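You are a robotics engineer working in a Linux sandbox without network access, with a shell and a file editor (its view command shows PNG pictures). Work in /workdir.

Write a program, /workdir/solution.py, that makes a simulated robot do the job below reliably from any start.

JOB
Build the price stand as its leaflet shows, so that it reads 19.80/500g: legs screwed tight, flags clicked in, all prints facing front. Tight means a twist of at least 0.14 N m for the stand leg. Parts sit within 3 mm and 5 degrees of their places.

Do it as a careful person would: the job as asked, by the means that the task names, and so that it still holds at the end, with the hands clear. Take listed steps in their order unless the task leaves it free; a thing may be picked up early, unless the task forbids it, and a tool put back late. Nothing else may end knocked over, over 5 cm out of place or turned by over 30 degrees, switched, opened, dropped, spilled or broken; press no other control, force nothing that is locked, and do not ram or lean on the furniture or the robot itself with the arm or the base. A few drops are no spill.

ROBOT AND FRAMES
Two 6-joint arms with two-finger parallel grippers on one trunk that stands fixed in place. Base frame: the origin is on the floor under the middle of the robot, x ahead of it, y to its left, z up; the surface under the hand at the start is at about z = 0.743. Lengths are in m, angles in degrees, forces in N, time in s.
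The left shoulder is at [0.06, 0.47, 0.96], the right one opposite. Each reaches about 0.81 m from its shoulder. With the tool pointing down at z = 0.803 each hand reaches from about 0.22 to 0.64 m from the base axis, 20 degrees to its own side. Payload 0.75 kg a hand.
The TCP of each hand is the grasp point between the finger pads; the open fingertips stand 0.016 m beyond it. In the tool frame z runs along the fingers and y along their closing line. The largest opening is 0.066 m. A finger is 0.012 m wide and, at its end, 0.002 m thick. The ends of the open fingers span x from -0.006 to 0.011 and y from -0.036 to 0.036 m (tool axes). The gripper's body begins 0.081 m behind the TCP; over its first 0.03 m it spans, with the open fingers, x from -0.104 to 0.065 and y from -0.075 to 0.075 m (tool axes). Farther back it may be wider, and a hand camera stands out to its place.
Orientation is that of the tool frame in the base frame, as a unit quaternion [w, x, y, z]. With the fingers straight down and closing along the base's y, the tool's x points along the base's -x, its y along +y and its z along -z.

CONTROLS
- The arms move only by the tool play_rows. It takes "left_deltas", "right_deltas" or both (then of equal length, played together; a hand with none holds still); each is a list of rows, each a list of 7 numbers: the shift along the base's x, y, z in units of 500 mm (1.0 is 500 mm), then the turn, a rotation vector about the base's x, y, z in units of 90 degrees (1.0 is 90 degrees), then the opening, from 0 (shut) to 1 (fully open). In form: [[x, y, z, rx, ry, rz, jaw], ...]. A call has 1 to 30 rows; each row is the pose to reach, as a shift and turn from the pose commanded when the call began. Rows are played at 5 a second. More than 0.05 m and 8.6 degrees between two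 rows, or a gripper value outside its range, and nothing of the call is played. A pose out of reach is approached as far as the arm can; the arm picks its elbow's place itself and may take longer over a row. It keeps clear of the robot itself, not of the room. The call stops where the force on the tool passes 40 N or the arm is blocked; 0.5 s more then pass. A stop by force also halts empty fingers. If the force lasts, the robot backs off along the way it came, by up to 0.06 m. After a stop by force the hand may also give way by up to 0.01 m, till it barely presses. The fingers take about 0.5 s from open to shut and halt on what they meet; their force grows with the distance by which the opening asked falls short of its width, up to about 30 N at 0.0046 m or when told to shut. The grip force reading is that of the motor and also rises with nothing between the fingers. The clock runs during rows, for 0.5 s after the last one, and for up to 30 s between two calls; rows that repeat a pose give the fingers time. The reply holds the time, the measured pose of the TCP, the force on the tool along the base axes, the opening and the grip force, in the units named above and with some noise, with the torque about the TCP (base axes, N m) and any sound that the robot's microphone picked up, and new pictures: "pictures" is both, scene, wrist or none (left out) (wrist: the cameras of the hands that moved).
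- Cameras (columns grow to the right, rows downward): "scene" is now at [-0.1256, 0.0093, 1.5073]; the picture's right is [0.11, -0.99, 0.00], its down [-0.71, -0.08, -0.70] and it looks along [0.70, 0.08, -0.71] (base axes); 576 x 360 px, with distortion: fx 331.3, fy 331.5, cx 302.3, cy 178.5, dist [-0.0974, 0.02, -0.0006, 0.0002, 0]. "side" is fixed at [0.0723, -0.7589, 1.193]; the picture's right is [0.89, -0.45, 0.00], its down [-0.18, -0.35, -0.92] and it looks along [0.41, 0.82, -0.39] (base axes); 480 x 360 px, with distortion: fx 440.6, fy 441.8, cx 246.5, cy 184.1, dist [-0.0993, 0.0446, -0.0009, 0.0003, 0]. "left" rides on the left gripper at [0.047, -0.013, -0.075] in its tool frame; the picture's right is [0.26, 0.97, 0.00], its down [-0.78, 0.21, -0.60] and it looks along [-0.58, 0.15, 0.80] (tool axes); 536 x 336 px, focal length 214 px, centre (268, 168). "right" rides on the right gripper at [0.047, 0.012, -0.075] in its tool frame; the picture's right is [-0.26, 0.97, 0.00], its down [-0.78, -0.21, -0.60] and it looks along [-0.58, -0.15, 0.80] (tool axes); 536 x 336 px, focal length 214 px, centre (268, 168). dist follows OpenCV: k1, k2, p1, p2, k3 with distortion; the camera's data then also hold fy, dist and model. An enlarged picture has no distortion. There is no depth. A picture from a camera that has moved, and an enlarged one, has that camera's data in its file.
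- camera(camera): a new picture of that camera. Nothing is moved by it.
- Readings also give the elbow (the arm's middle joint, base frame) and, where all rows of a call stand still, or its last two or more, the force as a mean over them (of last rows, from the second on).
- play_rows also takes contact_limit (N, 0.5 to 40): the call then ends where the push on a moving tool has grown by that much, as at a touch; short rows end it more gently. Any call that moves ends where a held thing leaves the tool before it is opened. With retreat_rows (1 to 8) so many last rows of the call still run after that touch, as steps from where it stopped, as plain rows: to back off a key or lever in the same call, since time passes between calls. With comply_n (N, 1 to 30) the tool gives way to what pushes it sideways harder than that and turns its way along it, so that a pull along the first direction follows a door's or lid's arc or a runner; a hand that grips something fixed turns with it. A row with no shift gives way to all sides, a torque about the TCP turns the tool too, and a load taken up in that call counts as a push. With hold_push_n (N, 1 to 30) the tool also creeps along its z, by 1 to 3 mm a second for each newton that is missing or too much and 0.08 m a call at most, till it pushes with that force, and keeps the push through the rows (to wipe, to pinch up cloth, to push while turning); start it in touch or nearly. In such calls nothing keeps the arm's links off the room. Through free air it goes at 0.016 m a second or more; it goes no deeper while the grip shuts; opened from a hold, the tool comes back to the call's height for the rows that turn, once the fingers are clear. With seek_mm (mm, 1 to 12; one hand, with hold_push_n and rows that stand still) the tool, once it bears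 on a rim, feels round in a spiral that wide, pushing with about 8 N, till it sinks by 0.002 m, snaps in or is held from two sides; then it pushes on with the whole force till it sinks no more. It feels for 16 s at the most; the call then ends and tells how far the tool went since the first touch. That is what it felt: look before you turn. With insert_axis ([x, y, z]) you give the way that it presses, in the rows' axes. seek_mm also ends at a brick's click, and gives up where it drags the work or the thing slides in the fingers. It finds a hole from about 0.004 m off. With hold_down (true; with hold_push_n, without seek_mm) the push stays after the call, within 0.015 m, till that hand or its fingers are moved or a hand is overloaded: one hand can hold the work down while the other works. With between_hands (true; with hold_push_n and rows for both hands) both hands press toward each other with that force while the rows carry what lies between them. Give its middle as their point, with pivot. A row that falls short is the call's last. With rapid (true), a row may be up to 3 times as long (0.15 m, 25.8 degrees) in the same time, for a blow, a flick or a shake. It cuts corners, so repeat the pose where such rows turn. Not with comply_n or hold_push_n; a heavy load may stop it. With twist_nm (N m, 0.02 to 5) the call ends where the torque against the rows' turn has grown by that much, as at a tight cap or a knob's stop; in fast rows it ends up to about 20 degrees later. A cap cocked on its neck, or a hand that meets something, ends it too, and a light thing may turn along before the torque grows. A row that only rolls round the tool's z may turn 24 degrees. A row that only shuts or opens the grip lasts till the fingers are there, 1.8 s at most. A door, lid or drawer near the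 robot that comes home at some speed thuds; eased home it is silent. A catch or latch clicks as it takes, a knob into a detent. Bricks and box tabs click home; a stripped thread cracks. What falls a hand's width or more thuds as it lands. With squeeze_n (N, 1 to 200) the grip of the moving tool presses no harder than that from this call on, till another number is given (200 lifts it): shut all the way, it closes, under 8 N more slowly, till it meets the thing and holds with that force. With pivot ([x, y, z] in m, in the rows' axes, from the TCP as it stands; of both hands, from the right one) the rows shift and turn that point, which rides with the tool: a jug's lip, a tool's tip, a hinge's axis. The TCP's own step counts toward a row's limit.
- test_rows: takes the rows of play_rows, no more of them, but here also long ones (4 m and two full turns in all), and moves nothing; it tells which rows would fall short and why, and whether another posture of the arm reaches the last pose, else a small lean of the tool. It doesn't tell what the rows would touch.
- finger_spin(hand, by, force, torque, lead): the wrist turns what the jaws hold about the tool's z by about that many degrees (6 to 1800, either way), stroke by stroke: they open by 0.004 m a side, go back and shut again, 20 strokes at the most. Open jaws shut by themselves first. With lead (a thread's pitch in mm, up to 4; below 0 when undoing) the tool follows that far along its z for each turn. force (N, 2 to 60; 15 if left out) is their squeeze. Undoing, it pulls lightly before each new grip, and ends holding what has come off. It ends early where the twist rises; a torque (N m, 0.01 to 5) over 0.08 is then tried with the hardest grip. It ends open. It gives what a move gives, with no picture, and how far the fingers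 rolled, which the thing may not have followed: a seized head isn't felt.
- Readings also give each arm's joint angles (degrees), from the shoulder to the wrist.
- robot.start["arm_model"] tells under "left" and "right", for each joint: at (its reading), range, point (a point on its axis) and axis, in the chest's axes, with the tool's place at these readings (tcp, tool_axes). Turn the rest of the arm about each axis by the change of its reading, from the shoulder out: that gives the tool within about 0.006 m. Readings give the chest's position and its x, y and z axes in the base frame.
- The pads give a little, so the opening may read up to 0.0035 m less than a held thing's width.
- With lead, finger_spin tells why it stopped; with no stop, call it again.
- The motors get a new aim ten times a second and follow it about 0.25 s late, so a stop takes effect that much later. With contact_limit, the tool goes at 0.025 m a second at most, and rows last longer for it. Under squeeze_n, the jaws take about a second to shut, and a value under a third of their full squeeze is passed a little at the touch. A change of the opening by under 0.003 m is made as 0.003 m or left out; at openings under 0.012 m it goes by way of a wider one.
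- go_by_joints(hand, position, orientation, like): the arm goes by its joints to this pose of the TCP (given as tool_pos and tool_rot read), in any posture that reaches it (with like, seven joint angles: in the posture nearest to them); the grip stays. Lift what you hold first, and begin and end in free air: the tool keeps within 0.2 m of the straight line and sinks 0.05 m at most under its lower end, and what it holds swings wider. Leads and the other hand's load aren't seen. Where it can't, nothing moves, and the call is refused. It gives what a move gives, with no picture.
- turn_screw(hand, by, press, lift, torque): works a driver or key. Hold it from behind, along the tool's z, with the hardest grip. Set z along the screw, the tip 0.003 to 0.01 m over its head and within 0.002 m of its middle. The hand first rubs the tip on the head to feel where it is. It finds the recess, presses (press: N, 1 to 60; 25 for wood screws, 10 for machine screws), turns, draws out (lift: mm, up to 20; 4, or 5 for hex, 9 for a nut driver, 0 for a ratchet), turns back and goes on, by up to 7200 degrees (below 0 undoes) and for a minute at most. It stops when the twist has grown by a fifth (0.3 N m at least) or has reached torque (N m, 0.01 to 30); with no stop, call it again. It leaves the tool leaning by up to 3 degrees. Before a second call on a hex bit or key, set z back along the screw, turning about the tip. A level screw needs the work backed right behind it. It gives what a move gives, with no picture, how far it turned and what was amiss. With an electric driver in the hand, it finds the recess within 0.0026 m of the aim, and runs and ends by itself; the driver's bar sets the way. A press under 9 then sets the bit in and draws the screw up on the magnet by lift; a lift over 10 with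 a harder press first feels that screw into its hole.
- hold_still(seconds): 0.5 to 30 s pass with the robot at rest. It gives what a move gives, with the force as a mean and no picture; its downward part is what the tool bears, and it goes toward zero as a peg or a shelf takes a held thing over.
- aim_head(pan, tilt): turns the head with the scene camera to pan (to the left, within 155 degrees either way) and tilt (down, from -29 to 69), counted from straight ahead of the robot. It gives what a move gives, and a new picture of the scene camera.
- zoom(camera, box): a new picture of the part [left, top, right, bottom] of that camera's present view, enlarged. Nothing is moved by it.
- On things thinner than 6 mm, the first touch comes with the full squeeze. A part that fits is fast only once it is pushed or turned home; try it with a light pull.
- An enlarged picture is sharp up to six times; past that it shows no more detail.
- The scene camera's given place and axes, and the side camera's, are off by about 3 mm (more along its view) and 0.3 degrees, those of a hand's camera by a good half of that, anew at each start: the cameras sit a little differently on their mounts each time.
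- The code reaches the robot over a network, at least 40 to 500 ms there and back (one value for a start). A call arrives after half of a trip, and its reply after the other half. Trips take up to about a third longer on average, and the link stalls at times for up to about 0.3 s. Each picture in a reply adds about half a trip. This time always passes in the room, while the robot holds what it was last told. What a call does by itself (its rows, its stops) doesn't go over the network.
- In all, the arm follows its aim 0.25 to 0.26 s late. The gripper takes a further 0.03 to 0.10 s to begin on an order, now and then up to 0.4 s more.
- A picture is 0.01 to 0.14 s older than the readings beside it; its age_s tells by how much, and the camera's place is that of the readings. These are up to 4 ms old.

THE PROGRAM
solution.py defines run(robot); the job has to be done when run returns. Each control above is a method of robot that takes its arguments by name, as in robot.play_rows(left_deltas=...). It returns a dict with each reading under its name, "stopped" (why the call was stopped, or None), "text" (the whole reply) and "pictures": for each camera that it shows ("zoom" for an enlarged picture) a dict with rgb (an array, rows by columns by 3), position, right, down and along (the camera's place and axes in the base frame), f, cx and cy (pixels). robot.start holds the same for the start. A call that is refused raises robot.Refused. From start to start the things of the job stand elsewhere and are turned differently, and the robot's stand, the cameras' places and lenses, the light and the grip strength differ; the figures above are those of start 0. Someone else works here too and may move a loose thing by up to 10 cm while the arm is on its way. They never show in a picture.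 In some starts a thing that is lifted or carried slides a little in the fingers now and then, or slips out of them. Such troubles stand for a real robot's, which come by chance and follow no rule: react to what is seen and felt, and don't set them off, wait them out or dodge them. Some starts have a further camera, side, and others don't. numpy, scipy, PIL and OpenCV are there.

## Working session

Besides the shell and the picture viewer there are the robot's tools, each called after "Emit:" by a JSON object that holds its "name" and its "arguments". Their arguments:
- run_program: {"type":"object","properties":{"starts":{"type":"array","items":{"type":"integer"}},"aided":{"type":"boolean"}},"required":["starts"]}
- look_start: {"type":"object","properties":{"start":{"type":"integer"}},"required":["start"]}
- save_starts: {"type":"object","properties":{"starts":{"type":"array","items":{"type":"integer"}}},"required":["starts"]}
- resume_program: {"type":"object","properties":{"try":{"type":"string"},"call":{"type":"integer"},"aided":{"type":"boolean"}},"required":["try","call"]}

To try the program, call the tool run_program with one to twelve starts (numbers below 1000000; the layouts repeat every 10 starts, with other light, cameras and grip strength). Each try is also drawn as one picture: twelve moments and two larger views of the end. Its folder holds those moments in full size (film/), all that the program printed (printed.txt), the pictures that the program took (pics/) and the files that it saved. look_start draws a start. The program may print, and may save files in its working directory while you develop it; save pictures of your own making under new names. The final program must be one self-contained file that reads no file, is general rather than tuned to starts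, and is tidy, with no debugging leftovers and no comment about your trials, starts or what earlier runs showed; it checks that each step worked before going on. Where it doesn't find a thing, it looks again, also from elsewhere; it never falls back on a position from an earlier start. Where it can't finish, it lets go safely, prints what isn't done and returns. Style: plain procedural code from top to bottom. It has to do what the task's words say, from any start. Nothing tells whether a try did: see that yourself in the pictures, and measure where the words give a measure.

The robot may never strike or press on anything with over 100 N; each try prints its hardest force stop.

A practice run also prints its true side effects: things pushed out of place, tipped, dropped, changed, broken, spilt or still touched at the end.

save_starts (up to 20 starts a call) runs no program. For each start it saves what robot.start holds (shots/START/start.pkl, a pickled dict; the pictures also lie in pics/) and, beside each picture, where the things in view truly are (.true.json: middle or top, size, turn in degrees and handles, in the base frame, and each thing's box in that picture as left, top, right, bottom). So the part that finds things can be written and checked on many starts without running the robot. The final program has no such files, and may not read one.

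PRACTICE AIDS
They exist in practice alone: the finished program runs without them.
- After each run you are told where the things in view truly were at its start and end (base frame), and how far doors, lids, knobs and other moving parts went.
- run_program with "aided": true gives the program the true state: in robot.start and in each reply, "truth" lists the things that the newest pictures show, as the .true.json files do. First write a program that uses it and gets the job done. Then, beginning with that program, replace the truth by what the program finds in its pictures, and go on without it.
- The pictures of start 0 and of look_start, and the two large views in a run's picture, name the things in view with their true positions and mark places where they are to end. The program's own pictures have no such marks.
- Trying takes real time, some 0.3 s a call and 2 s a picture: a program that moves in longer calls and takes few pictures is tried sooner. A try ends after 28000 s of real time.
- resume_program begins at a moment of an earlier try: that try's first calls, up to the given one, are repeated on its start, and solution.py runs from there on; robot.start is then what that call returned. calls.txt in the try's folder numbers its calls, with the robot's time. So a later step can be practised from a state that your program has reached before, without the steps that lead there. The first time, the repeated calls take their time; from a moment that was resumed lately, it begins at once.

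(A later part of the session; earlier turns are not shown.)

```bash
cd /workdir; cat src/p2.py
```

```text
# ---------------------------------------------------------------------------- what is known
# One Kalman filter holds all uncertain poses as a tree: the robot's base, the errors of its
# joints and cameras, and each part, which hangs on the board, on another part or on a hand.

NODE_LIMIT = 36
FLEX = np.array([0, 0, -0.08, -0.3, -0.3, -0.3]) * DEG
READING_NOISE = np.array([0.5, 0.5, 0.5, 0.12 * DEG, 0.12 * DEG, 0.12 * DEG])
LOOSE = np.array([1, 1, 1, DEG, DEG, DEG])
SLIDING = LOOSE * (1, 1, 0, 0, 0, 1)
LYING = LOOSE * (99, 99, 0.3, 0.5, 0.5, 99)
# How far each kind of part can shift and rock about its lower end where it sits in a holder.
PLAY = {"leg": LOOSE * (0.2, 0.2, 2, 1.2, 1.2, 1),
        "rail": LOOSE * (0.4, 0.4, 0.15, 0.04, 0.04, 0.25),
        "card": LOOSE * (0.3, 0.4, 0.2, 0.1, 2.5, 0.1),
        **dict.fromkeys(("star", "round"), LOOSE * (0.2, 0.2, 1.2, 1.6, 1.6, 6)),
        **dict.fromkeys(("tile16", "tile30", "tile44"), LOOSE * (0.3, 0.3, 0.2, 0.3, 0.3, 0.6))}
state = {}
nodes = {}
parts = {}
arms = {}


def add_node(name, parent, T):
    drop_node(name)
    first = min(set(range(0, 6 * NODE_LIMIT, 6)) - {n["at"].start for n in nodes.values()})
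    nodes[name] = dict(parent=parent, T=T, at=slice(first, first + 6))


def drop_node(name):
    if name in nodes:
        at = nodes.pop(name)["at"]
        state["cov"][at] = state["cov"][:, at] = 0


def frame(name):
    """The pose of a node, and how it moves with the errors in the filter."""
    if name == "board":
        return np.eye(4), np.zeros((6, 6 * NODE_LIMIT))
    node = nodes[name]
    T, A = frame(node["parent"])
    if "arm" in node:
        frames = links(node["arm"], arms[node["arm"]]["bent"] + node["T"])
        A[:, node["at"]] = adjoint(T) @ jacobian(node["arm"], frames)
        return T @ frames[6], A
    T = T @ node["T"]
    A[:, node["at"]] = adjoint(T)
    return T, A


def where(name):
    return frame(name)[0]


def shape_of(name):
    return SHAPES[parts[name]["kind"]]


def middle(name):
    return apply(where(name), shape_of(name)["centre"])


def corners(name):
    return apply(where(name), shape_of(name)["corners"])


def heel(kind, T):
    """The axes of a part at its lower end, about which it rocks when it stands."""
    return T @ up(SHAPES[kind]["corners"][0, 2])


def spread_at(centre, spread, axes):
    """The covariance at a centre of a spread along and about the given axes."""
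    M = adjoint(pose(-centre) @ axes) * spread
    return M @ M.T


def loosen(name, spread, axes=None):
    """Adds doubt about a node, along and about the given axes, or else those of the board."""
    axes = pose(middle(name)) if axes is None else axes
    M, at = adjoint(inv(where(name)) @ axes), nodes[name]["at"]
    state["cov"][at, at] += (M * np.square(spread)) @ M.T


def put_part(name, kind, T, spread, parent="board", axes=None):
    add_node(name, parent, inv(where(parent)) @ T)
    parts.setdefault(name, {}).update(kind=kind, lost=False, seated=False)
    loosen(name, spread, axes)


def drop_part(name):
    for child in [n for n in nodes if parent_of(n) == name]:
        hang(child, "board")
    drop_node(name)
    parts.pop(name, None)


def known(name):
    """Tells whether a part has been found, and neither it nor what it sits on is lost."""
    if name == "board" or name in HANDS:
        return True
    return name in parts and not parts[name]["lost"] and known(parent_of(name))


def parent_of(name):
    return nodes[name]["parent"] if name in nodes else None


def held(name):
    return parent_of(name) in HANDS


def is_loose(name):
    """Tells whether a part stands or lies about, neither held nor in a holder."""
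    return name not in ("board", "foot") and not held(name) and not parts[name]["seated"]


def hang(name, parent):
    """Lets a part move with another node from now on."""
    (T, A), (P, B), at = frame(name), frame(parent), nodes[name]["at"]
    M = np.eye(6 * NODE_LIMIT)
    M[at] = adjoint(inv(T)) @ (A - B)
    state["cov"] = M @ state["cov"] @ M.T
    nodes[name].update(parent=parent, T=inv(P) @ T)


def relative(name, other, centre):
    (T, A), (C, B) = frame(name), frame(other)
    return T, C, adjoint(pose(-centre)) @ (A - B)


def doubt(name, other, centre):
    A = relative(name, other, centre)[2]
    return A @ state["cov"] @ A.T


def absorb(name, other, centre, seen, info, pull=np.zeros(6)):
    """Takes in a measurement of one node's pose in the frame of another."""
    moved = np.zeros(6 * NODE_LIMIT)
    for _ in range(2):
        T, C, A = relative(name, other, centre)
        spread = state["cov"] @ A.T
        gain = spread @ np.linalg.inv(np.eye(6) + info @ A @ spread)
        step = gain @ (pull + info @ (between(T, C @ seen, centre) + A @ moved)) - moved
        moved += step
        for node in nodes.values():
            d = step[node["at"]]
            node["T"] = node["T"] + d if "arm" in node else node["T"] @ twist(d)
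    cov = state["cov"] - gain @ info @ spread.T
    state["cov"] = (cov + cov.T) / 2


def pin_down(name, parent, place, seated):
    """Takes in that a part has been left at a place: in a holder, or else loose on something."""
    kind = parts[name]["kind"]
    hang(name, parent)
    if seated:
        T = where(parent) @ place
        put_part(name, kind, T, PLAY[kind], parent, heel(kind, T))
        parts[name]["seated"] = True
    else:
        loosen(name, LOOSE * (1, 1, 3, 3, 3, 2))
        absorb(name, parent, middle(name), place, np.diag(LYING ** -2.0))


def note_joints(hand, q):
    """Takes new joint readings; what was learnt about their noise fades as the hand moves."""
    arm, frames = arms[hand], links(hand, q)
    if "q" in arm:
        moved = np.abs(q - arm["q"]).max() / DEG
        keep = np.exp(-moved / 5) * (1 - 0.2 * min(moved / 0.2, 1))
        node, cov = nodes[hand], state["cov"]
        node["T"] = twist(keep * between(np.eye(4), node["T"], np.zeros(3)))
        cov[node["at"]] *= keep
        cov[:, node["at"]] *= keep
        cov[node["at"], node["at"]] += np.diag((1 - keep ** 2) * READING_NOISE ** 2)
        at = nodes[hand + " joints"]["at"]
        cov[at, at] += np.eye(6) * moved * (0.002 * DEG) ** 2
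    arm.update(q=q, bent=q + FLEX * weight_torques(hand, frames))


def read_pose(reply, hand):
    R = Rotation.from_quat(np.roll(reply[hand + "_tool_rot"], -1)).as_matrix()
    return pose(1000 * np.array(reply[hand + "_tool_pos"]), R)


def note(reply):
    """Takes in the readings of a reply; tool pose and joint angles together are the finest."""
    state["reply"] = reply
    state["snaps"] += reply.get("text", "").count("snap")
    for hand in HANDS:
        q = np.radians(np.delete(reply[hand + "_joint angles"], 2))
        frames, T = links(hand, q), read_pose(reply, hand)
        weights = 0.0006 / np.repeat([0.12, 0.0007], 3)
        J = weights[:, None] * adjoint(pose(-T[:3, 3])) @ jacobian(hand, frames)
        miss = weights * between(frames[6], T, T[:3, 3])
        note_joints(hand, q + np.linalg.solve(J.T @ J + np.eye(6), J.T @ miss))
        arms[hand]["opening"] = 1000 * reply[hand + "_gripper_width"]
    return reply


def camera_pose(picture):
    R = Rotation.from_matrix(np.c_[picture["right"], picture["down"], picture["along"]])
    return pose(1000 * np.array(picture["position"]), R.as_matrix())


def begin(robot):
    """Sets the filter up from the first readings, with the board's place still open."""
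    for table in (state, nodes, parts, arms):
        table.clear()
    state.update(robot=robot, cov=np.zeros((6 * NODE_LIMIT,) * 2), lens={}, snaps=0, knocks=0,
                 daring=False)
    parts["board"] = dict(kind="board", lost=False, seated=False)
    add_node("base", "board", np.eye(4))
    for hand in HANDS:
        arms[hand] = dict(jaw=FULL_OPENING, held=None, command=None, aim=None, trim=np.zeros(6))
    note(robot.start)
    for hand in HANDS:
        picture, camera = robot.start["pictures"][hand], hand + " camera"
        state["lens"][camera] = picture
        add_node(hand + " joints", "base", np.zeros(6))
        nodes[hand + " joints"]["arm"] = hand
        at = nodes[hand + " joints"]["at"]
        state["cov"][at, at] = np.diag(np.radians([0.8, 0.5, 0.5, 2, 2, 2.5]) ** 2)
        add_node(hand, hand + " joints", np.eye(4))
        loosen(hand, READING_NOISE, where(hand))
        add_node(camera, hand, inv(read_pose(robot.start, hand)) @ camera_pose(picture))
        loosen(camera, LOOSE * np.repeat([2.5, 0.25], 3), where(camera))


def note_fixed_camera(name, picture):
    state["lens"][name] = picture
    add_node(name, "base", camera_pose(picture))
    loosen(name, LOOSE * np.array([3.5, 3.5, 6, 0.35, 0.35, 0.35]), where(name))


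# ---------------------------------------------------------------------------- solids

def placed_boxes(T, boxes):
    """Boxes as their inverse poses and half sizes."""
    low, high = boxes[:, ::2], boxes[:, 1::2]
    return list(zip(inv(T @ pose((low + high) / 2)), (high - low) / 2))


def solids(without=()):
    return [box for name in parts if name not in without
            for box in placed_boxes(where(name), shape_of(name)["boxes"])]


def screens(name=None):
    """The solids that may hide a part from a camera."""
    return solids([other for other in parts if other == name or not known(other)])


def true_links(hand, q):
    base = where("base")
    return [base @ T for T in links(hand, q + joint_error(hand))]


def joint_error(hand):
    return nodes[hand + " joints"]["T"] + arms[hand]["bent"] - arms[hand]["q"]


def robot_balls(hands=HANDS):
    both = [arm_balls(true_links(h, arms[h]["q"]), hand_balls(h, arms[h]["opening"]))
            for h in hands]
    return np.vstack([middles for middles, _ in both]), np.hstack([radii for _, radii in both])


def hidden(points, eye, boxes, balls=None, grow=0.0):
    """Tells for each point whether a box or a ball lies between it and the eye."""
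    rays = eye - points
    length = np.linalg.norm(rays, axis=1)
    rays /= length[:, None]
    out = np.zeros(len(points), bool)

    def passes(middles, radii):
        along = rays @ middles.T - (rays * points).sum(1)[:, None]
        reach = np.clip(along, 0, length[:, None])
        square = (middles ** 2).sum(1) - 2 * points @ middles.T + (points ** 2).sum(1)[:, None]
        return square - reach * (2 * along - reach) < radii ** 2

    if boxes:
        poses, halves = np.array([T for T, _ in boxes]), np.array([h for _, h in boxes]) + grow
        i, j = np.nonzero(passes(inv(poses)[:, :3, 3], np.linalg.norm(halves, axis=1)))
        start = np.einsum("nij,nj->ni", poses[j, :3, :3], points[i]) + poses[j, :3, 3]
        way = np.einsum("nij,nj->ni", poses[j, :3, :3], rays[i]) + 1e-12
        mid, span = -start / way, halves[j] / np.abs(way)
        enter, leave = (mid - span).max(1), (mid + span).min(1)
        out[i[np.maximum(enter, 0.3) < np.minimum(leave, length[i])]] = True
    if balls is not None:
        middles, radii = balls
        away = np.linalg.norm(middles - eye, axis=1) > radii + 15
        out |= passes(middles[away], 1.1 * radii[away] + 1.2).any(1)
    return out


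# ---------------------------------------------------------------------------- pictures

def project(view, points):
    """Pixel places and depths of points in a view without distortion."""
    c = apply(inv(view["T"]), points)
    depth = np.maximum(c[..., 2:], 1)
    return view["f"] * c[..., :2] / depth + (view["cx"] - 0.5, view["cy"] - 0.5), depth[..., 0]


def pixels_per_mm(view, point):
    return view["f"] / np.linalg.norm(view["T"][:3, 3] - point, axis=-1)


def in_frame(view, pixels, border=4):
    size = np.array(view["rgb"].shape[1::-1])
    return ((pixels > border) & (pixels < size - 1 - border)).all(-1)


def lens_pixels(camera, points):
    """Where points lie in the camera's own whole picture."""
    lens = state["lens"][camera]
    c = apply(inv(where(camera)), points)
    xy = np.clip(c[:, :2] / np.maximum(c[:, 2:], 1), -1.5, 1.5)
    k1, k2 = lens.get("dist", (0, 0))[:2]
    r2 = (xy ** 2).sum(1, keepdims=True)
    return lens["f"] * xy * (1 + k1 * r2 + k2 * r2 ** 2) + (lens["cx"], lens["cy"])


def snap(camera, box):
    reply = state["robot"].zoom(camera=camera.split()[0], box=[int(b) for b in box])
    return make_view(camera, reply["pictures"]["zoom"])


def make_view(camera, picture):
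    view = {key: picture[key] for key in ("rgb", "f", "cx", "cy")}
    tones = cv2.GaussianBlur(np.sqrt(view["rgb"].astype(np.float32) + 4), (0, 0), 0.7)
    grain = np.median(np.linalg.norm(tones[::3, 2:] - tones[::3, :-2], axis=2)) / 2
    view.update(camera=camera, T=where(camera), tones=tones, grain=grain, fields={},
                balls=robot_balls())
    return view


def box_round(camera, points, most=6.0, border=6):
    """The part of a camera's picture that holds the points, enlarged at most so many times."""
    size = np.array(state["lens"][camera]["rgb"].shape[1::-1])
    pixels = np.clip(lens_pixels(camera, points), 0, size)
    low, high = pixels.min(0) - border, pixels.max(0) + border
    half = size / 2 * np.clip(((high - low) / size).max(), 1 / most, 1)
    centre = np.clip((low + high) / 2, half, size - half)
    return np.round(np.r_[centre - half, centre + half])


def sample(image, pixels, border=cv2.BORDER_REPLICATE):
    flat = pixels.reshape(-1, 2).astype(np.float32)
    rows = np.pad(flat, ((0, 256 - len(flat) % 256), (0, 0))).reshape(-1, 256, 2)
    values = cv2.remap(image, rows, None, cv2.INTER_LINEAR, borderMode=border)
    channels = image.shape[2:]
    return values.reshape((-1,) + channels)[:len(flat)].reshape(pixels.shape[:-1] + channels)


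def edge_field(view, blur):
    """How strongly and in which direction each pixel lies on an edge, spread by a blur."""
    fields = view["fields"]
    if not fields:
        smooth = cv2.GaussianBlur(view["tones"], (0, 0), 0.6)
        gx, gy = (cv2.Sobel(smooth, cv2.CV_32F, *d) / 8 for d in ((1, 0), (0, 1)))
        xx, yy, xy = (gx * gx).sum(2), (gy * gy).sum(2), (gx * gy).sum(2)
        power, bearing = xx + yy, np.arctan2(2 * xy, xx - yy) / 2
        pixels = np.indices(power.shape, np.float32)[::-1].transpose(1, 2, 0)
        across = np.dstack([np.cos(bearing), np.sin(bearing)])
        crest = power >= np.maximum(sample(power, pixels + across), sample(power, pixels - across))
        fields[0] = np.dstack([xx - yy, 2 * xy]) * (crest / (power + 0.15 ** 2))[..., None]
    if blur not in fields:
        field = 2.5 * blur * cv2.GaussianBlur(fields[0], (0, 0), blur)
        fields[blur] = field / np.maximum(np.hypot(field[..., :1], field[..., 1:]), 1)
    return fields[blur]


def edge_agreement(view, pixels, tangents, blur):
    field = sample(edge_field(view, blur), pixels, cv2.BORDER_CONSTANT)
    tx, ty = tangents[..., 0], tangents[..., 1]
    return field[..., 0] * (ty * ty - tx * tx) - field[..., 1] * 2 * tx * ty


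def seen_edges(view, shape, T, boxes, most=320, balls=True):
    """The edge samples of a shape at pose T that the view shows, in the board's frame."""
    eye = apply(inv(T), view["T"][:3, 3])
    edges = np.vstack([shape["edges"], limbs(shape["lathes"], eye)])
    toward = unit(eye - edges[:, :3])
    facing = np.einsum("nij,nj->ni", edges[:, 6:].reshape(-1, 2, 3), toward)
    flat = (edges[:, 6:9] * edges[:, 9:]).sum(1) > 0.99
    end_on = np.abs((toward * edges[:, 3:6]).sum(1)) >= 0.95
    edges = edges[(facing.max(1) > 0.08 + 0.2 * flat) & ~end_on]
    edges = np.c_[apply(T, edges[:, :3]),
                  (edges[:, 3:].reshape(-1, 3) @ T[:3, :3].T).reshape(-1, 9)]
    pixels, depth = project(view, edges[:, :3])
    keep = in_frame(view, pixels) & (depth > 15)
    edges, pixels = edges[keep], pixels[keep]
    if len(edges) > 1:
        run = np.cumsum(np.minimum(np.linalg.norm(np.diff(pixels, axis=0), axis=1), 6))
        edges = edges[np.unique(run // max(2.5, run[-1] / most / 1.5), return_index=True)[1]]
    eye = view["T"][:3, 3]
    edges = edges[~hidden(edges[:, :3], eye, placed_boxes(T, shape["cores"]))]
    return edges[~hidden(edges[:, :3], eye, boxes, view["balls"] if balls else None, 0.2)]


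def edge_lines(view, edges, centre):
    """Pixels and outward normals of edge samples, and how the pixels move with a twist."""
    points, R = edges[:, :3], view["T"][:3, :3]
    pixels, depth = project(view, points)
    slope = (pixels + 0.5 - (view["cx"], view["cy"])) / view["f"]
    G = (R.T[:2] - slope[:, :, None] * R[:, 2]) * (view["f"] / depth)[:, None, None]
    tangents = unit(np.einsum("nij,nj->ni", G, edges[:, 3:6]))
    normals = tangents[:, ::-1] * (1, -1)
    outward = np.einsum("ni,nij,nj->n", normals, G, edges[:, 6:9] + edges[:, 9:])
    normals *= np.where(outward < 0, -1, 1)[:, None]
    return pixels, normals, np.concatenate([G, np.cross((points - centre)[:, None], G)], 2)


def nearest_edges(view, pixels, normals, spread):
    """How far along each normal the likeliest edge lies, and its strength."""
    steps = np.arange(-int(2 * spread) - 3, int(2 * spread) + 4)
    across = pixels[:, None] + steps[:, None] * normals[:, None]
    along = (normals[:, ::-1] * (1, -1))[:, None]
    tones = sum(sample(view["tones"], across + k * along) for k in (-3, -1.5, 0, 1.5, 3)) / 5
    slope = np.linalg.norm(tones[:, 2:] - tones[:, :-2], axis=2) / 2
    a, b, c = slope[:, :-2], slope[:, 1:-1], slope[:, 2:]
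    steps = steps[2:-2]
    score = ((b >= a) & (b > c) & (b > max(0.05, 1.5 * view["grain"]))) * np.sqrt(np.minimum(b, 1))
    score = score * np.exp(-0.5 * (steps / spread) ** 2)
    best = (np.arange(len(pixels)), score.argmax(1))
    a, b, c = a[best], b[best], c[best]
    shift = steps[best[1]] + 0.5 * (a - c) / np.minimum(a - 2 * b + c, -1e-6)
    return np.where(score[best] > 0, shift, 9), np.where(score[best] > 0, b, 0)


def search(score, mean, cov, rounds=6, count=500):
    """Narrows a cloud of guesses down to the best; score also gets the cloud's covariance."""
    weights = np.linspace(1, 0.1, 20) ** 2
    for k in range(rounds):
        values, axes = np.linalg.eigh(cov)
        noise = rng.standard_normal((count * (3 if k == 0 else 1), len(mean)))
        guesses = mean + (noise * np.sqrt(np.maximum(values, 0))) @ axes.T
        best = guesses[np.argsort(-score(guesses, cov))[:20]]
        mean, cov = weights @ best / weights.sum(), np.cov(best.T) + 0.1 * cov
    return mean


def power_of_two(blur):
    return float(np.clip(2 ** round(np.log2(blur + 0.01)), 1, 8))


def pixel_spread(J, cov):
    return np.sqrt(np.median(np.einsum("nij,jk,nik->n", J, cov, J)))


def fit_edges(views, shape, T, centre, prior, boxes, balls=True, finest=0.08):
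    """Moves a shape from pose T onto its edges in the views, within a prior about the centre."""
    def edges_at(d):
        found = [(v, seen_edges(v, shape, twist(d, centre) @ T, boxes, balls=balls)) for v in views]
        return [(v, edges) for v, edges in found if len(edges) >= 8]

    def lines_at(d):
        M = twist(d, centre) @ inv(twist(listed, centre))
        return [(v, *edge_lines(v, np.c_[apply(M, e[:, :3]), e[:, 3:]], centre + d[:3]))
                for v, e in shown]

    def score(guesses, cov):
        total = 0
        for view, pixels, normals, J in lines:
            k = slice(None, None, 1 + len(pixels) * len(lines) // 260)
            blur = power_of_two(pixel_spread(J, cov) / 6)
            moved = pixels[k] + (J[k] @ (guesses - d).T).transpose(2, 0, 1)
            total = total + edge_agreement(view, moved, normals[k, ::-1] * (1, -1), blur).mean(1)
        return total / len(lines) - 0.002 * (guesses @ stiffness * guesses).sum(1)

    d = listed = np.zeros(6)
    stiffness = np.linalg.inv(prior + np.diag((1e-3 * LOOSE) ** 2))
    shown = edges_at(d)
    if sum(len(edges) for _, edges in shown) < 20:
        return None
    lines = lines_at(d)
    spread = max(pixel_spread(J, prior) for *_, J in lines)
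    for share in (1, 0.3):
        if spread * share > 2.5:
            d = listed = search(score, d, prior * share ** 2)
            shown = edges_at(d)
            if not shown:
                return None
            lines = lines_at(d)
    for reach in (3, 2, 1.5, 1.2, 1.2)[0 if spread > 1.5 else 2:]:
        rows, shifts, strengths = [], [], []
        for view, pixels, normals, J in lines_at(d):
            shift, strength = nearest_edges(view, pixels, normals, reach)
            rows.append(np.c_[np.einsum("ni,nij->nj", normals, J), np.ones(len(J))])
            shifts.append(shift)
            strengths.append(strength)
        J, shift, strength = np.vstack(rows), np.hstack(shifts), np.hstack(strengths)
        trust = np.minimum(strength / 0.4, 1) * min(2.0, 120 * len(rows) / len(J))
        step = np.zeros(7)
        for _ in range(3):
            weights = trust / (1 + ((shift - J @ step) / (0.6 * reach)) ** 2)
            H, g = (J.T * weights) @ J, (J.T * weights) @ shift
            H[6, 6] += 1 / 0.35 ** 2
            info = H[:6, :6] - np.outer(H[6, :6], H[6, :6]) / H[6, 6]
            pull = g[:6] - H[6, :6] * g[6] / H[6, 6]
            step[:6] = np.linalg.solve(info + stiffness, pull - stiffness @ d)
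            step[6] = (g[6] - H[6, :6] @ step[:6]) / H[6, 6]
        d = d + step[:6]
    close = (np.abs(shift - J @ step) < 1.2) & (strength > 0)
    K = J[:, :3]
    few = np.eye(3) * (K ** 2).sum() * (0.01 + 3 / len(K))
    shares = np.linalg.solve(K.T @ K + few, K[close].T @ K[close] + few)
    weakest = np.linalg.eigvals(shares).real.min()
    fine = max(finest, 0.2 / pixels_per_mm(views[0], centre))
    floor = np.diag(np.repeat([fine, 1.25 * fine / min(shape["radius"], 150)], 3) ** 2)
    soften = np.linalg.inv(np.eye(6) + info @ floor)
    return dict(T=twist(d, centre) @ T, info=soften @ info, pull=soften @ (pull - info @ step[:6]),
                support=float(min(close.mean(), weakest + 0.1)), count=len(close),
                surprise=d @ stiffness @ d)


def ways_to_shift(name, camera):
    """How a part may have moved unseen: as the node that gave way, its spread and its axes.
    A hand's camera cannot tell that the board or the stand has moved, or how high a part sits."""
    kind, centre, from_afar = parts[name]["kind"], pose(middle(name)), camera == "scene"
    if held(name):
        grip = where(parent_of(name)) @ pose(FINGERTIP - 4 * EZ)
        return [(name, LOOSE * spread, grip)
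                for spread in ((2, 0.3, 2, 1.5, 3, 1.5), (5, 0.3, 5, 2, 12, 2))]
    if name == "board":
        return [("base", SLIDING * (2, 2, 0, 0, 0, 0.7), centre)] * from_afar
    if name == "foot":
        return [(name, 3 * SLIDING, centre)] * from_afar
    if parts[name]["seated"]:
        rocked, axes = PLAY[kind] * (0, 0, 0, 1.5, 1.5, 1.5), heel(kind, where(name))
        with_foot = [("foot", 3 * SLIDING, centre)] * from_afar
        first = with_foot if name == "rail" else [(name, rocked, axes)]
        return first + [(name, rocked + (0.3, 0.3, 4, 0, 0, 0), axes)] * from_afar
    tipped = [(name, LOOSE * (2, 2, 2, 5, 5, 5), centre)] * (name != "rail")
    return [(name, LOOSE * (3, 3, 0.3, 0.3, 0.3, 3), centre)] + tipped


def track(view, name, may_shift=True):
    """Fits a part to a view, more freely if it seems to have shifted. None if it hardly shows."""
    camera, shape, boxes = view["camera"], printed_shape(name), screens(name)
    view["T"], T, centre = where(camera), where(name), middle(name)
    prior = doubt(name, camera, centre)
    fit = fit_edges([view], shape, T, centre, prior, boxes)
    if fit is None:
        return None
    if may_shift and (fit["support"] < (0.6 if name == "board" else 0.73) or fit["surprise"] > 20):
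        least = 0.86 if name.startswith("tile") and is_loose(name) else 0.7
        for node, spread, axes in ways_to_shift(name, camera):
            wider = prior + spread_at(centre, spread, axes)
            again = fit_edges([view], shape, T, centre, wider, boxes)
            if again and again["support"] > least and again["surprise"] < 20 and (
                    again["support"] > fit["support"] + 0.15 or fit["surprise"] > 20):
                loosen(node, spread, axes)
                fit = again
                break
    if fit["support"] > 0.55 and fit["surprise"] < 30:
        if fit["support"] > 0.7:
            read_tile(view, name, fit["T"])
        absorb(name, camera, centre, inv(view["T"]) @ fit["T"], fit["info"], fit["pull"])
        view["T"] = where(camera)
    return fit


def align_camera(view, names):
    """Sets a camera roughly right by all these parts together, since one alone may mislead."""
    camera = view["camera"]
    edges = np.vstack([seen_edges(view, shape_of(n), where(n), screens(n)) for n in names])
    if len(edges):
        scene = dict(edges=edges, lathes=(), cores=np.zeros((0, 6)), radius=150)
        centre = edges[:, :3].mean(0)
        prior = doubt("board", camera, centre)
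        fit = fit_edges([view], scene, np.eye(4), centre, prior, [], False, 0.5)
        if fit and fit["support"] > 0.55 and fit["surprise"] < 30:
            absorb("board", camera, centre, inv(view["T"]) @ fit["T"], fit["info"], fit["pull"])


def track_all(view, last=None):
    """Fits the board and the parts that a view shows, from the largest to the one of interest.
    Loose parts that stand by are landmarks for the hands' cameras only."""
    names, on_hand = [], view["camera"] != "scene"
    for name in sorted(filter(known, parts), key=lambda n: (n == last, -shape_of(n)["radius"])):
        pixels, depth = project(view, corners(name))
        size = view["rgb"].shape[1::-1]
        shows = depth.max() > 20 and (pixels.max(0) > 0).all() and (pixels.min(0) < size).all()
        wanted = on_hand or name in (last, "foot") or parts[name]["seated"]
        if name == "board" or (shows and wanted):
            names.append(name)
    if on_hand:
        align_camera(view, [name for name in names if not held(name)])
    fits = {name: track(view, name, name in (last, "board", "foot", "rail") or held(name))
            for name in names}
    return {name: fit["support"] * (fit["surprise"] < 30 or not is_loose(name))
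            for name, fit in fits.items() if fit}


def finger_shape(opening):
    outline = (((7.26, 4.31, 16.82), (15.53, 21.38, -23.51)),
               ((-2.27, 0.61, 15.77), (-19.16, 5.3, -31)),
               ((6.99, 0.51, 16.36), (-2.49, 0.48, 15.89)))
    edges = [line(*((np.array(ends) + (0, opening / 2, 0)) * (1, s, 1)), -EZ, out * (1, s, 1))
             for s in (-1, 1) for ends, out in zip(outline, (EX, -EY, 2 * EZ))]
    return make_shape(edges, [(0, 2, 0, 2, -100, -98)])


def calibrate_mount(hand):
    """Finds how the hand's camera sits, from the outlines of the open fingers. These are told
    from the edges within the fingers by being dark on their inner side and light on the outer."""
    camera, shape, T = hand + " camera", finger_shape(arms[hand]["opening"]), where(hand)
    view = snap(camera, box_round(camera, apply(T, shape["edges"][:, :3])))
    edges, centre = seen_edges(view, shape, T, [], 60, False), T[:3, 3]
    normals = edge_lines(view, edges, centre)[1]
    shifts = np.reshape(np.meshgrid(*[np.arange(-9, 9.1, 0.75)] * 3), (3, -1)).T
    pixels = project(view, edges[:, :3] + shifts[:, None])[0]
    outer, inner = (sample(view["tones"], pixels + k * normals).mean(2) for k in (2.5, -2.5))
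    shift = shifts[np.clip(outer - inner, -1, 3).mean(1).argmax()]
    fit = fit_edges([view], shape, pose(shift) @ T, centre, doubt(hand, camera, centre) / 9, [],
                    False)
    if fit is None or fit["support"] < 0.85:
        return False
    absorb(hand, camera, centre, inv(view["T"]) @ fit["T"], fit["info"], fit["pull"])
    return True
```

```bash
cd /workdir; cat src/p6.py
```

```text
# ---------------------------------------------------------------------------- looking round

SEARCH_ORDER = (["card"], ["star"], ["round"], ["rail"], ["foot"], ["tile44", "tile30", "tile16"],
                ["leg"])
# Points for a hand's camera to look at, each with the directions to look from.
VANTAGES = (((0, 170, 0), ((-0.1, 0.1, 1), (-0.4, 0.3, 1))),
            ((0, -170, 0), ((-0.1, -0.1, 1), (-0.4, -0.3, 1))),
            ((190, 0, 0), ((0.1, 0.3, 1), (0, 0.6, 1), (0, 0, 1), (-0.2, 0.9, 1))),
            ((190, 0, 0), ((0.1, -0.3, 1), (0, -0.6, 1), (-0.2, -0.9, 1))),
            ((0, 0, 0), ((0.3, 0.5, 1), (0.3, -0.5, 1), (0, 0.7, 1), (0, -0.7, 1))),
            ((-120, 0, 0), ((0.3, 0, 1), (0, 0, 1))),
            ((100, 290, 0), ((0, 0, 1), (-0.3, 0, 1))), ((100, -290, 0), ((0, 0, 1), (-0.3, 0, 1))))


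def round_about(point, radius):
    return point + radius * np.vstack([np.eye(3), -np.eye(3)])


def look(camera, points, most=6.0, last=None):
    return track_all(snap(camera, box_round(camera, points, most)), last)


def inspect(name, hand):
    """Looks at a part with the head and a hand. False if they show that it is not there."""
    points = round_about(middle(name), shape_of(name)["radius"] + 12)
    looks = [look(camera, points, 4, name) for camera in ("scene", hand + " camera")]
    return max((supports[name] for supports in looks if name in supports), default=1) > 0.55


def aim_head(point):
    """Turns the head to a point that is given in the robot's base frame."""
    way = point - 1000 * np.array(state["lens"]["scene"]["position"])
    reply = note(state["robot"].aim_head(pan=float(np.arctan2(way[1], way[0]) / DEG),
                                         tilt=float(np.arctan2(-way[2], np.hypot(*way[:2])) / DEG)))
    note_fixed_camera("scene", reply["pictures"]["scene"])


def find_board(near):
    """Looks for the board round a point of the base frame and ties the robot's base to it."""
    before = where("base")
    add_node("base", "board", np.eye(4))
    aim_head(near)
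    view = snap("scene", (0, 0) + state["lens"]["scene"]["rgb"].shape[1::-1])
    edges = SHAPES["board"]["edges"]
    edges = edges[(edges[:, 8] > 0.9) & (edges[:, 2] < 13)][::30]

    def score(d, cov):
        T = pose(d[:, :3], rot(d[:, 3:]))
        on, along = (project(view, apply(T, edges[:, :3] + k * edges[:, 3:6]))[0] for k in (0, 1))
        return edge_agreement(view, on, unit(along - on), 2.0 if cov is None else 1.0).mean(1)

    grid = np.meshgrid(np.arange(-135, 180, 9), np.arange(-270, 270, 9), 0, 0, 0,
                       np.arange(-15, 16, 2.5))
    grid = np.reshape(grid, (6, -1)).T * LOOSE + np.r_[near, 0, 0, 0]
    scores = np.concatenate([score(d, None) for d in np.array_split(grid, 20)])
    cov = np.diag((LOOSE * (6, 6, 6, 0, 0, 1.2)) ** 2)
    tries = np.array([search(score, grid[k], cov, 4, 100) for k in np.argsort(-scores)[:12]])
    d = tries[score(tries, cov).argmax()]
    add_node("base", "board", inv(pose(d[:3], rot(d[3:]))))
    loosen("base", LOOSE * (8, 8, 4, 0.05, 0.05, 1), np.eye(4))
    view["balls"] = robot_balls()
    fit = track(view, "board")
    if not fit or fit["support"] < 0.6:
        nodes["base"]["T"] = before
        return False
    for x in (-90, 90):
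        for y in (-140, 140):
            track(snap("scene", box_round("scene", round_about(np.array([x, y, 0]), 130))), "board")
    return True


def look_from(point, directions, distance=290):
    """Takes a free hand's camera to where it sees a point clear of its fingers."""
    options, boxes = [], obstacles()
    for hand in (hand for hand in HANDS if not arms[hand]["held"]):
        for k, direction in enumerate(unit(np.array(directions, float))):
            across = unit(np.cross(direction, (0.3, 1, 0.1)))
            axes = np.c_[across, np.cross(across, direction), -direction]
            eye = pose(point + distance * direction, axes)
            eyes = eye @ turn(EZ, np.arange(0, 360, 15) * DEG) @ turn(EX, -14 * DEG)
            tools = eyes @ inv(nodes[hand + " camera"]["T"])
            q = joints_at(hand, tools)
            fine = joint_room(q) > 3 * DEG
            if fine.any():
                room = clearance(hand, q[fine], tool_balls(hand, 10), boxes, False)
                effort = np.abs(q[fine] - arms[hand]["q"]).sum(1) / 8
                cost = k + effort - SIDE[hand] * point[1] / 200
                options += [(c, hand, T) for c, T, r in zip(cost, tools[fine], room) if r > 25]
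    for _, hand, T in sorted(options, key=lambda option: option[0])[:4]:
        make_room(hand)
        arms[hand]["jaw"] = 0.0
        if travel(hand, T):
            return hand + " camera"
    return None


def all_in_place():
    """Looks over the board and its loose parts with the head, and marks those that have gone."""
    view = snap("scene", box_round("scene", WORK_AREA))
    fit = track(view, "board")
    if fit and fit["count"] > 100 and fit["support"] < 0.5:
        state["search"] = True
        return False
    for name in [name for name in parts if known(name) and not held(name)
                 and (parent_of(name) == "board" or name == "rail")]:
        still = np.diag((0.3 * SLIDING) ** 2)
        fit = fit_edges([view], printed_shape(name), where(name), middle(name), still,
                        screens(name))
        if fit and fit["support"] < 0.7:
            if look("scene", corners(name), 5, name).get(name, 1) < 0.5:
                lose(name)
    return not state["search"]


def lose(name):
    """Notes that a part is not where it was thought to be, and has to be looked for."""
    if held(name):
        arms[parent_of(name)]["held"] = None
        drop_part(name)
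    else:
        parts[name]["lost"] = True
    state["search"] = True


def survey(least=0):
    """Looks for all missing parts: with the head, and then with the hands from other places."""
    for hand in HANDS:
        park(hand)
    fit = track(snap("scene", box_round("scene", WORK_AREA)), "board")
    if not fit or fit["support"] < 0.6:
        find_board(inv(where("base"))[:3, 3])
    all_in_place()
    views = [("scene", WORK_AREA.mean(0), WORK_AREA)] * any(map(missing, COUNTS))
    for k in range(len(VANTAGES) + 1):
        for camera, point, region in views:
            view = snap(camera, box_round(camera, region))
            track_all(view)
            for kinds in SEARCH_ORDER:
                find_in(view, kinds, point)
        if k == len(VANTAGES) or (k >= least and not any(map(missing, COUNTS))):
            break
        point = np.array(VANTAGES[k][0], float)
        camera = look_from(point, VANTAGES[k][1])
        views = [(camera, point, round_about(point, 170))] * bool(camera)
    state["search"] = False


# ---------------------------------------------------------------------------- taking and putting

def holds(name):
    """Tells whether a part is still between the fingers, and gives it up for lost if not."""
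    opening = arms[parent_of(name)]["opening"]
    if opening < max(parts[name]["width"] - 6, 1.5):
        lose(name)
    return name in parts


def shut_on(name, hand, width, grasp, square):
    """Shuts the fingers. A part that they meet swings from the grasp's angle to the square one."""
    arm, shift = arms[hand], (inv(where(hand)) @ where(name) @ grasp)[:3, 3] * (1, 0, 1)
    set_jaw(hand, 0)
    if not max(width - 4.5, 1.5) < arm["opening"] < width + 6:
        set_jaw(hand, width + 2 * FINGER_GAP + 4)
        lose(name)
        return False
    part = parts[name]
    part.update({"width": width, "came from": (parent_of(name), nodes[name]["T"], part["seated"])})
    put_part(name, part["kind"], where(hand) @ pose(shift) @ inv(square),
             LOOSE * (1.5, 0.6, 1.5, 2, 4, 2), hand, where(hand) @ pose(FINGERTIP))
    arm.update(held=name, aim=None)
    return True


def grip(name, step, still_right=lambda: True):
    """Brings a hand's fingers round a part, looking on the way, and shuts them on it."""
    hand, arm, start = step["hand"], arms[step["hand"]], where(name)
    grasp, square = inv(start) @ step["tool"], inv(start) @ step["square"]

    def tool(back):
        return where(name) @ grasp @ up(-back)

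    def still_good():
        if not inspect(name, hand):
            lose(name)
        if not known(name) or not still_right() or angle(inv(start) @ where(name)) > 1:
            return False
        way, balls = joints_at(hand, tool(np.array([0, 8, 16, 30]))), tool_balls(hand, arm["jaw"])
        return (joint_room(way).min() > -3 * DEG
                and clearance(hand, way, balls, obstacles([name]), False).min() > -1.5)

    def move_to(back):
        return advance(hand, tool(back)) and still_good()

    def correct(back, tolerance):
        return miss_of(hand, tool(back)) < tolerance or move_to(back)

    parts[name]["failed grasps"].append((hand, step["tool"]))
    make_room(hand)
    arm["jaw"] = min(step["width"] + 2 * FINGER_GAP, FULL_OPENING)
    if not travel(hand, tool(BACK_OFF)) or not all_in_place():
        return False
    if (still_good() and correct(BACK_OFF, 4.5) and move_to(16) and correct(16, 4.5)
            and move_to(0) and correct(0, 1.4)
            and shut_on(name, hand, step["width"], grasp, square)):
        return True
    slide(hand, where(hand) @ up((inv(where(hand)) @ step["tool"])[2, 3] - BACK_OFF), 8)
    return False


def take(name, step, still_right):
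    """Grips a part and lifts it; a part that does not come is let go again."""
    hand = step["hand"]
    if not grip(name, step, still_right):
        return False
    start = where(hand)
    slide(hand, up(LIFT) @ start)
    if not holds(name):
        return False
    if where(hand)[2, 3] < start[2, 3] + LIFT / 2:
        slide(hand, start, free=False)
        let_go(name, *parts[name]["came from"])
        return False
    parts[name]["failed grasps"] = []
    inspect(name, hand)
    return True


def best_alike(name, goal):
    """Of the poses that are as good as the goal, the one that suits the holding hand best."""
    hand, options = parent_of(name), alike(parts[name]["kind"], goal)
    widths, leeway = np.outer((parts[name]["width"], HELD_LEEWAY), np.ones(len(options)))
    costs = stance_costs(hand, options @ inv(nodes[name]["T"]), widths, leeway, obstacles([name]))
    return options[costs.argmin()]


def guard_rail(hand):
    """Holds shut fingers just over the end tile on a hand's own side, so that the rail cannot tip
    off its legs when the other hand pushes on its far end."""
    tile, angles = part_for("yuan" if hand == "left" else "weight"), np.arange(-60, 61, 10) * DEG
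    leans = pose(R=rot([(x, y, 0) for x in angles for y in angles]))[:, None]
    ways = (leans @ turn(EY, np.pi) @ turn(EZ, np.arange(0, 360, 30) * DEG)).reshape(-1, 4, 4)
    spot = pose((POCKET_X, 100 * SIDE[hand], RAIL_TOP - POCKET_DEPTH + 56 + GUARD_GAP))
    ways = spot @ up(5 * np.abs(ways[:, 2, 0])) @ ways @ pose(-FINGERTIP)
    shut, leeway = np.outer((-2 * FINGER_GAP, 0), np.ones(len(ways)))
    costs = stance_costs(hand, where("rail") @ ways, shut, leeway, obstacles([tile]))
    way, arms[hand]["jaw"] = ways[costs.argmin()], 0.0
    if np.isfinite(costs.min()) and travel(hand, where("rail") @ way @ up(-BACK_OFF)):
        for back in (16, 0):
            look(hand + " camera", round_about(apply(where("rail"), spot[:3, 3]), 70), 4)
            slide(hand, where("rail") @ way @ up(-back))


def put(name, parent, place, depth):
    """Lowers the held part into its place, which lies so deep under a rim, and lets it go."""
    hand, end = parent_of(name), shape_of(name)["corners"][::2]
    parts[name]["failed places"].append(where(parent) @ place)
    place = inv(where(parent)) @ best_alike(name, where(parent) @ place)

    def tool(height):
        return where(parent) @ up(height) @ place @ inv(nodes[name]["T"])

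    def offset():
        return (apply(inv(where(parent)) @ where(name), end) - apply(place, end)).mean(0)

    def watch():
        """Looks how the part lies in the fingers and over its place. False if it is gone."""
        if name not in parts or not holds(name):
            return False
        loosen(name, LOOSE * (0.2, 0, 0.2, 0, 0.4, 0), where(hand) @ pose(FINGERTIP))
        spot = apply(where(parent) @ up(depth) @ place, end)
        points = np.vstack([round_about(spot.mean(0), 35), spot, corners(name)])
        for camera in ("scene", hand + " camera"):
            look(camera, points, 5, name)
        return True

    def lower(height, reach):
        """Goes down to a height over the place, and feels round if something bears the part."""
        slide(hand, tool(height), 3, free=False)
        if depth and holds(name) and offset()[2] > max(height + 3.5, 3.5):
            turns, radii = np.arange(18) * np.pi / 4, np.r_[np.linspace(0.5, reach, 16), 1, 0]
            ring = pose(np.c_[radii * np.cos(turns), radii * np.sin(turns), 0 * radii])
            postures = trimmed(hand, ring @ tool(offset()[2] - 5))
            if joint_room(postures).min() > -4 * DEG:
                follow(hand, postures, free=False)
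            if parent != "board":
                loosen("foot", 0.5 * SLIDING)
        return name in parts and holds(name) and offset()[2] < max(height + 4, 4)

    make_room(hand)
    arrived = travel(hand, tool(depth + 20))
    if not holds(name) or not arrived or not all_in_place() or not watch():
        return False
    if parent == "rail" and SIDE[hand] * place[1, 3] > HOLE_Y - 5 and not arms[OTHER[hand]]["held"]:
        guard_rail(OTHER[hand])
    for attempt in range(6 if depth else 2):
        for k in range(3):
            if not slide(hand, tool(depth + 3), 5, hop=5 * (k + attempt > 0)) or not watch():
                return False
            if np.hypot(*offset()[:2]) < (0.9 if depth else 3):
                break
        stages = (depth - 7, -3) if depth else (-2,)
        down = all(lower(height, 2 + attempt / 3) for height in stages)
        if not watch():
            slide(hand, where(hand) @ up(-BACK_OFF), 8)
            return False
        if down and offset()[2] < 4:
            parts[name]["failed places"] = []
            let_go(name, parent, place, depth > 0)
            return True
    slide(hand, tool(depth + 20))
    return False


def let_go(name, parent, place, seated):
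    """Stops pushing, opens the fingers and backs off; then looks whether the part has stayed."""
    hand, arm = parent_of(name), arms[parent_of(name)]
    send({hand: [command_for(hand, stance(hand))]})
    pin_down(name, parent, place, seated)
    if parent != "board":
        loosen("foot", 0.3 * SLIDING)
    arm["held"] = None
    set_jaw(hand, parts[name]["width"] + 2 * FINGER_GAP + 12 * (name == "card"))
    slide(hand, where(hand) @ up(-BACK_OFF), 8)
    if not inspect(name, hand):
        lose(name)


def put_back(name):
    """For want of a better place, puts a part where it came from, or else down right below."""
    hand, (parent, place, seated) = parent_of(name), parts[name]["came from"]
    end = heel(parts[name]["kind"], where(parent) @ place)[:3, 3]
    depth = max(terrain(end[None], [parent])[0] - end[2], 6) if seated else 0
    for _ in range(3):
        if held(name) and state["search"]:
            survey()
        if held(name):
            put(name, parent, place, depth)
    if held(name):
        ends, others = corners(name), [other for other in parts if not held(other)]
        points = np.vstack([ends, (ends[:, None] + ends).reshape(-1, 3) / 2])
        slide(hand, up((terrain(points, others) - points[:, 2]).max()) @ where(hand), 4, free=False)
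        let_go(name, "board", where(name), False)


# ---------------------------------------------------------------------------- screwing
# The twist that is read includes the wrist's own friction, so it has to lie well over the
# 0.14 N m asked for. A leg is run down by its shaft; its wide flange lets the fingers twist harder.

TIGHT_TWIST, SCREW_PUSH, SCREW_GAP = 0.24, 4.0, 12.0
SHAFT, FLANGE = dict(height=38, width=18, step=7.5), dict(height=11, width=28, step=2.5)


def stroke_options(name, axis, hold):
    """The longest clockwise stroke about a leg: its hand and tool poses about the leg's axis."""
    boxes, best = obstacles([name]), (0, None, None)
    yaws = turn(EZ, -np.arange(0, 720, hold["step"]) * DEG)
    for hand in HANDS:
        balls = tool_balls(hand, hold["width"] + SCREW_GAP)
        for tilt in (0, -7, 7, -14, 14, -22, 22, -30, 30):
            tools = yaws @ up(hold["height"]) @ turn(EY, (180 + tilt) * DEG)
            tools = tools @ pose(-FINGERTIP + 5 * EZ)
            q = joints_at(hand, axis @ tools)
            fine = joint_room(q) > 2 * DEG
            if fine.any():
                fine[fine] = clearance(hand, q[fine], balls, boxes, False) > 2.5
            first = 0
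            for k in range(1, len(q)):
                if not (fine[k] and fine[k - 1] and np.abs(q[k] - q[k - 1]).max() < 15 * DEG):
                    first = k
                worth = min(k - first, 32) / (1 + abs(tilt) / 12)
                if worth > best[0] and k - first > 8:
                    best = (worth, hand, tools[first:k + 1])
    return best[1:]


def stroke(hand, tools, **options):
    """Turns a hand through these poses while it pushes down. Tells whether it was stopped."""
    postures = trimmed(hand, tools)
    if joint_room(postures).min() < -4 * DEG:
        return True
    commands = commands_along(hand, postures, -SCREW_PUSH * EZ)
    arms[hand]["aim"] = None
    return bool(send({hand: commands + commands[-1:]}, **options))


def tighten(hand, axis):
    """Turns on by small steps. Returns the greatest twist that the hand has kept up, in N m."""
    most = 0
    for _ in range(5):
        stroke(hand, (axis @ turn(EZ, -3.5 * DEG) @ inv(axis) @ where(hand))[None])
        replies = [note(state["robot"].hold_still(seconds=0.5)) for _ in range(2)]
        moment = np.mean([reply[hand + "_moment"] for reply in replies], 0)
        most = max(most, -moment @ links(hand, arms[hand]["q"])[6][:3, 2])
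        if most > TIGHT_TWIST + 0.02:
            break
    return most


def wind(name, stud, hold):
    """Turns a leg, stroke by stroke, till it sits on the foot. Returns the twist that it bore."""
    def axis():
        return pose(apply(where("foot"), (0, stud, FOOT_TOP + 1)))

    hand, tools = stroke_options(name, axis(), hold)
    if hand is None:
        return 0
    arm, opening, turned, most, seated = arms[hand], hold["width"] + SCREW_GAP, 0, 0, False
    make_room(hand)
    arm["jaw"] = opening
    if not travel(hand, axis() @ tools[0] @ up(-BACK_OFF)) or not all_in_place():
        return 0
    if inspect(name, hand):
        slide(hand, axis() @ tools[0] @ up(-16))
    while not seated and turned < 2200:
        if not inspect(name, hand):
            lose(name)
        if not known(name) or not slide(hand, axis() @ tools[0]):
            break
        set_jaw(hand, 0)
        if not -5 < arm["opening"] - hold["width"] < 3:
            set_jaw(hand, opening)
            lose(name)
            break
        stopped = stroke(hand, axis() @ tools[1:], twist_nm=0.09)
        most = tighten(hand, axis()) if stopped else 0
        k = angle(inv(axis() @ tools) @ where(hand)).argmin()
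        turned += max(k * hold["step"], 150)
        set_jaw(hand, opening)
        loosen(name, LOOSE * (0.1, 0.1, 1.2, 0.3, 0.3, 0))
        loosen("foot", 1.5 * SLIDING)
        if stopped:
            inspect(name, hand)
        height = nodes[name]["T"][2, 3] - FOOT_TOP
        seated = most > 0.11 and height < 2.2
        postures = trimmed(hand, axis() @ tools[k::-1])
        if not seated and (joint_room(postures).min() < -4 * DEG or not follow(hand, postures)):
            break
    slide(hand, where(hand) @ up(-BACK_OFF - 15), 8)
    return most * seated


def screw(name, stud):
    return any(known(name) and wind(name, stud, hold) > TIGHT_TWIST
               for hold in (SHAFT, FLANGE, FLANGE))


# ---------------------------------------------------------------------------- clicking the flags in

def click_flags():
    """Pushes both flags down at once, since a push on one end alone would tip the rail."""
    def height(name):
        return (inv(where("rail")) @ where(name))[2, 3]

    flags = dict(zip(HANDS, ("star", "round") if where("rail")[1, 1] > 0 else ("round", "star")))
    knocks, pushed = state["knocks"], False
    for h, (hand, name) in enumerate(flags.items()):
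        place = where("rail") @ PLACES[name][1]
        costs, tools, _ = grasp_costs(GRASPS[name], place, obstacles([name]))
        k = costs[h].argmin()
        tool = where(name) @ inv(place) @ tools[h, k]
        step = dict(hand=hand, tool=tool, square=tool, width=GRASPS[name]["width"][k])
        if not np.isfinite(costs[h, k]) or not grip(name, step):
            break
        upright = pose((0, PLACES[name][1][1, 3], height(name)))
        slide(hand, where("rail") @ upright @ inv(nodes[name]["T"]), 3, free=False)
    else:
        postures, pushed = {hand: arms[hand]["q"] for hand in HANDS}, True
        for force in range(6, 63, 4):
            if (state["snaps"] < 2 or force < 20) and state["knocks"] < knocks + 3:
                send({hand: [command_for(hand, q, 0, -force * EZ)] * 2
                      for hand, q in postures.items()})
        send({hand: [command_for(hand, arms[hand]["q"])] * 2 for hand in HANDS})
    for name in flags.values():
        if held(name) and holds(name):
            look("scene", corners(name), 5, name)
            if height(name) < RAIL_TOP + 7:
                let_go(name, "rail", up(-1) @ PLACES[name][1], True)
    down = all(known(name) and height(name) < RAIL_TOP + 1 for name in flags.values())
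    return pushed and (state["snaps"] >= 2 or down)


# ---------------------------------------------------------------------------- the card's lean

MOST_LEAN = 1.6


def card_lean():
    """Looks afresh how far the card's middle is behind the middle of its slot."""
    pin_down("card", "rail", PLACES["card"][1], True)
    if look("scene", round_about(middle("card"), 130), 5, "card").get("card", 0) < 0.55:
        lose("card")
    return apply(inv(where("rail")), middle("card"))[0] - SLOT_X


def straighten_card():
    """The card can lean in its slot. Fingers that nearly shut round its top stand it upright;
    if it tips over again as they open, they try a little farther to the other side."""
    place = where("rail") @ PLACES["card"][1]
    costs, tools, _ = grasp_costs(GRASPS["card"], place, obstacles(["card"]))
    h, k = np.unravel_index(costs.argmin(), costs.shape)
    hand, grasp = HANDS[h], inv(where("rail")) @ tools[h, k]
    make_room(hand)
    arms[hand]["jaw"] = 32.0
    if not np.isfinite(costs[h, k]) or not travel(hand, tools[h, k] @ up(-BACK_OFF)):
        return
    if all(inspect("card", hand) and slide(hand, where("rail") @ grasp @ up(-back))
           for back in (22, 0)):
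        shift = 0
        for opening in (16, 11):
            set_jaw(hand, opening)
        for _ in range(8):
            for opening in (6.5, 11):
                set_jaw(hand, opening)
                note(state["robot"].hold_still(seconds=1))
            lean = card_lean()
            if not 0.6 < abs(lean) < 4:
                break
            shift -= 0.5 * np.sign(lean)
            slide(hand, where("rail") @ pose(shift * EX) @ grasp, 1)
        set_jaw(hand, 32)
    slide(hand, where("rail") @ grasp @ up(-BACK_OFF), 8)


def stand_card_upright():
    for _ in range(4):
        if not is_seated("card") or abs(card_lean()) < MOST_LEAN:
            return is_seated("card")
        straighten_card()
    return is_seated("card") and abs(card_lean()) < MOST_LEAN
```

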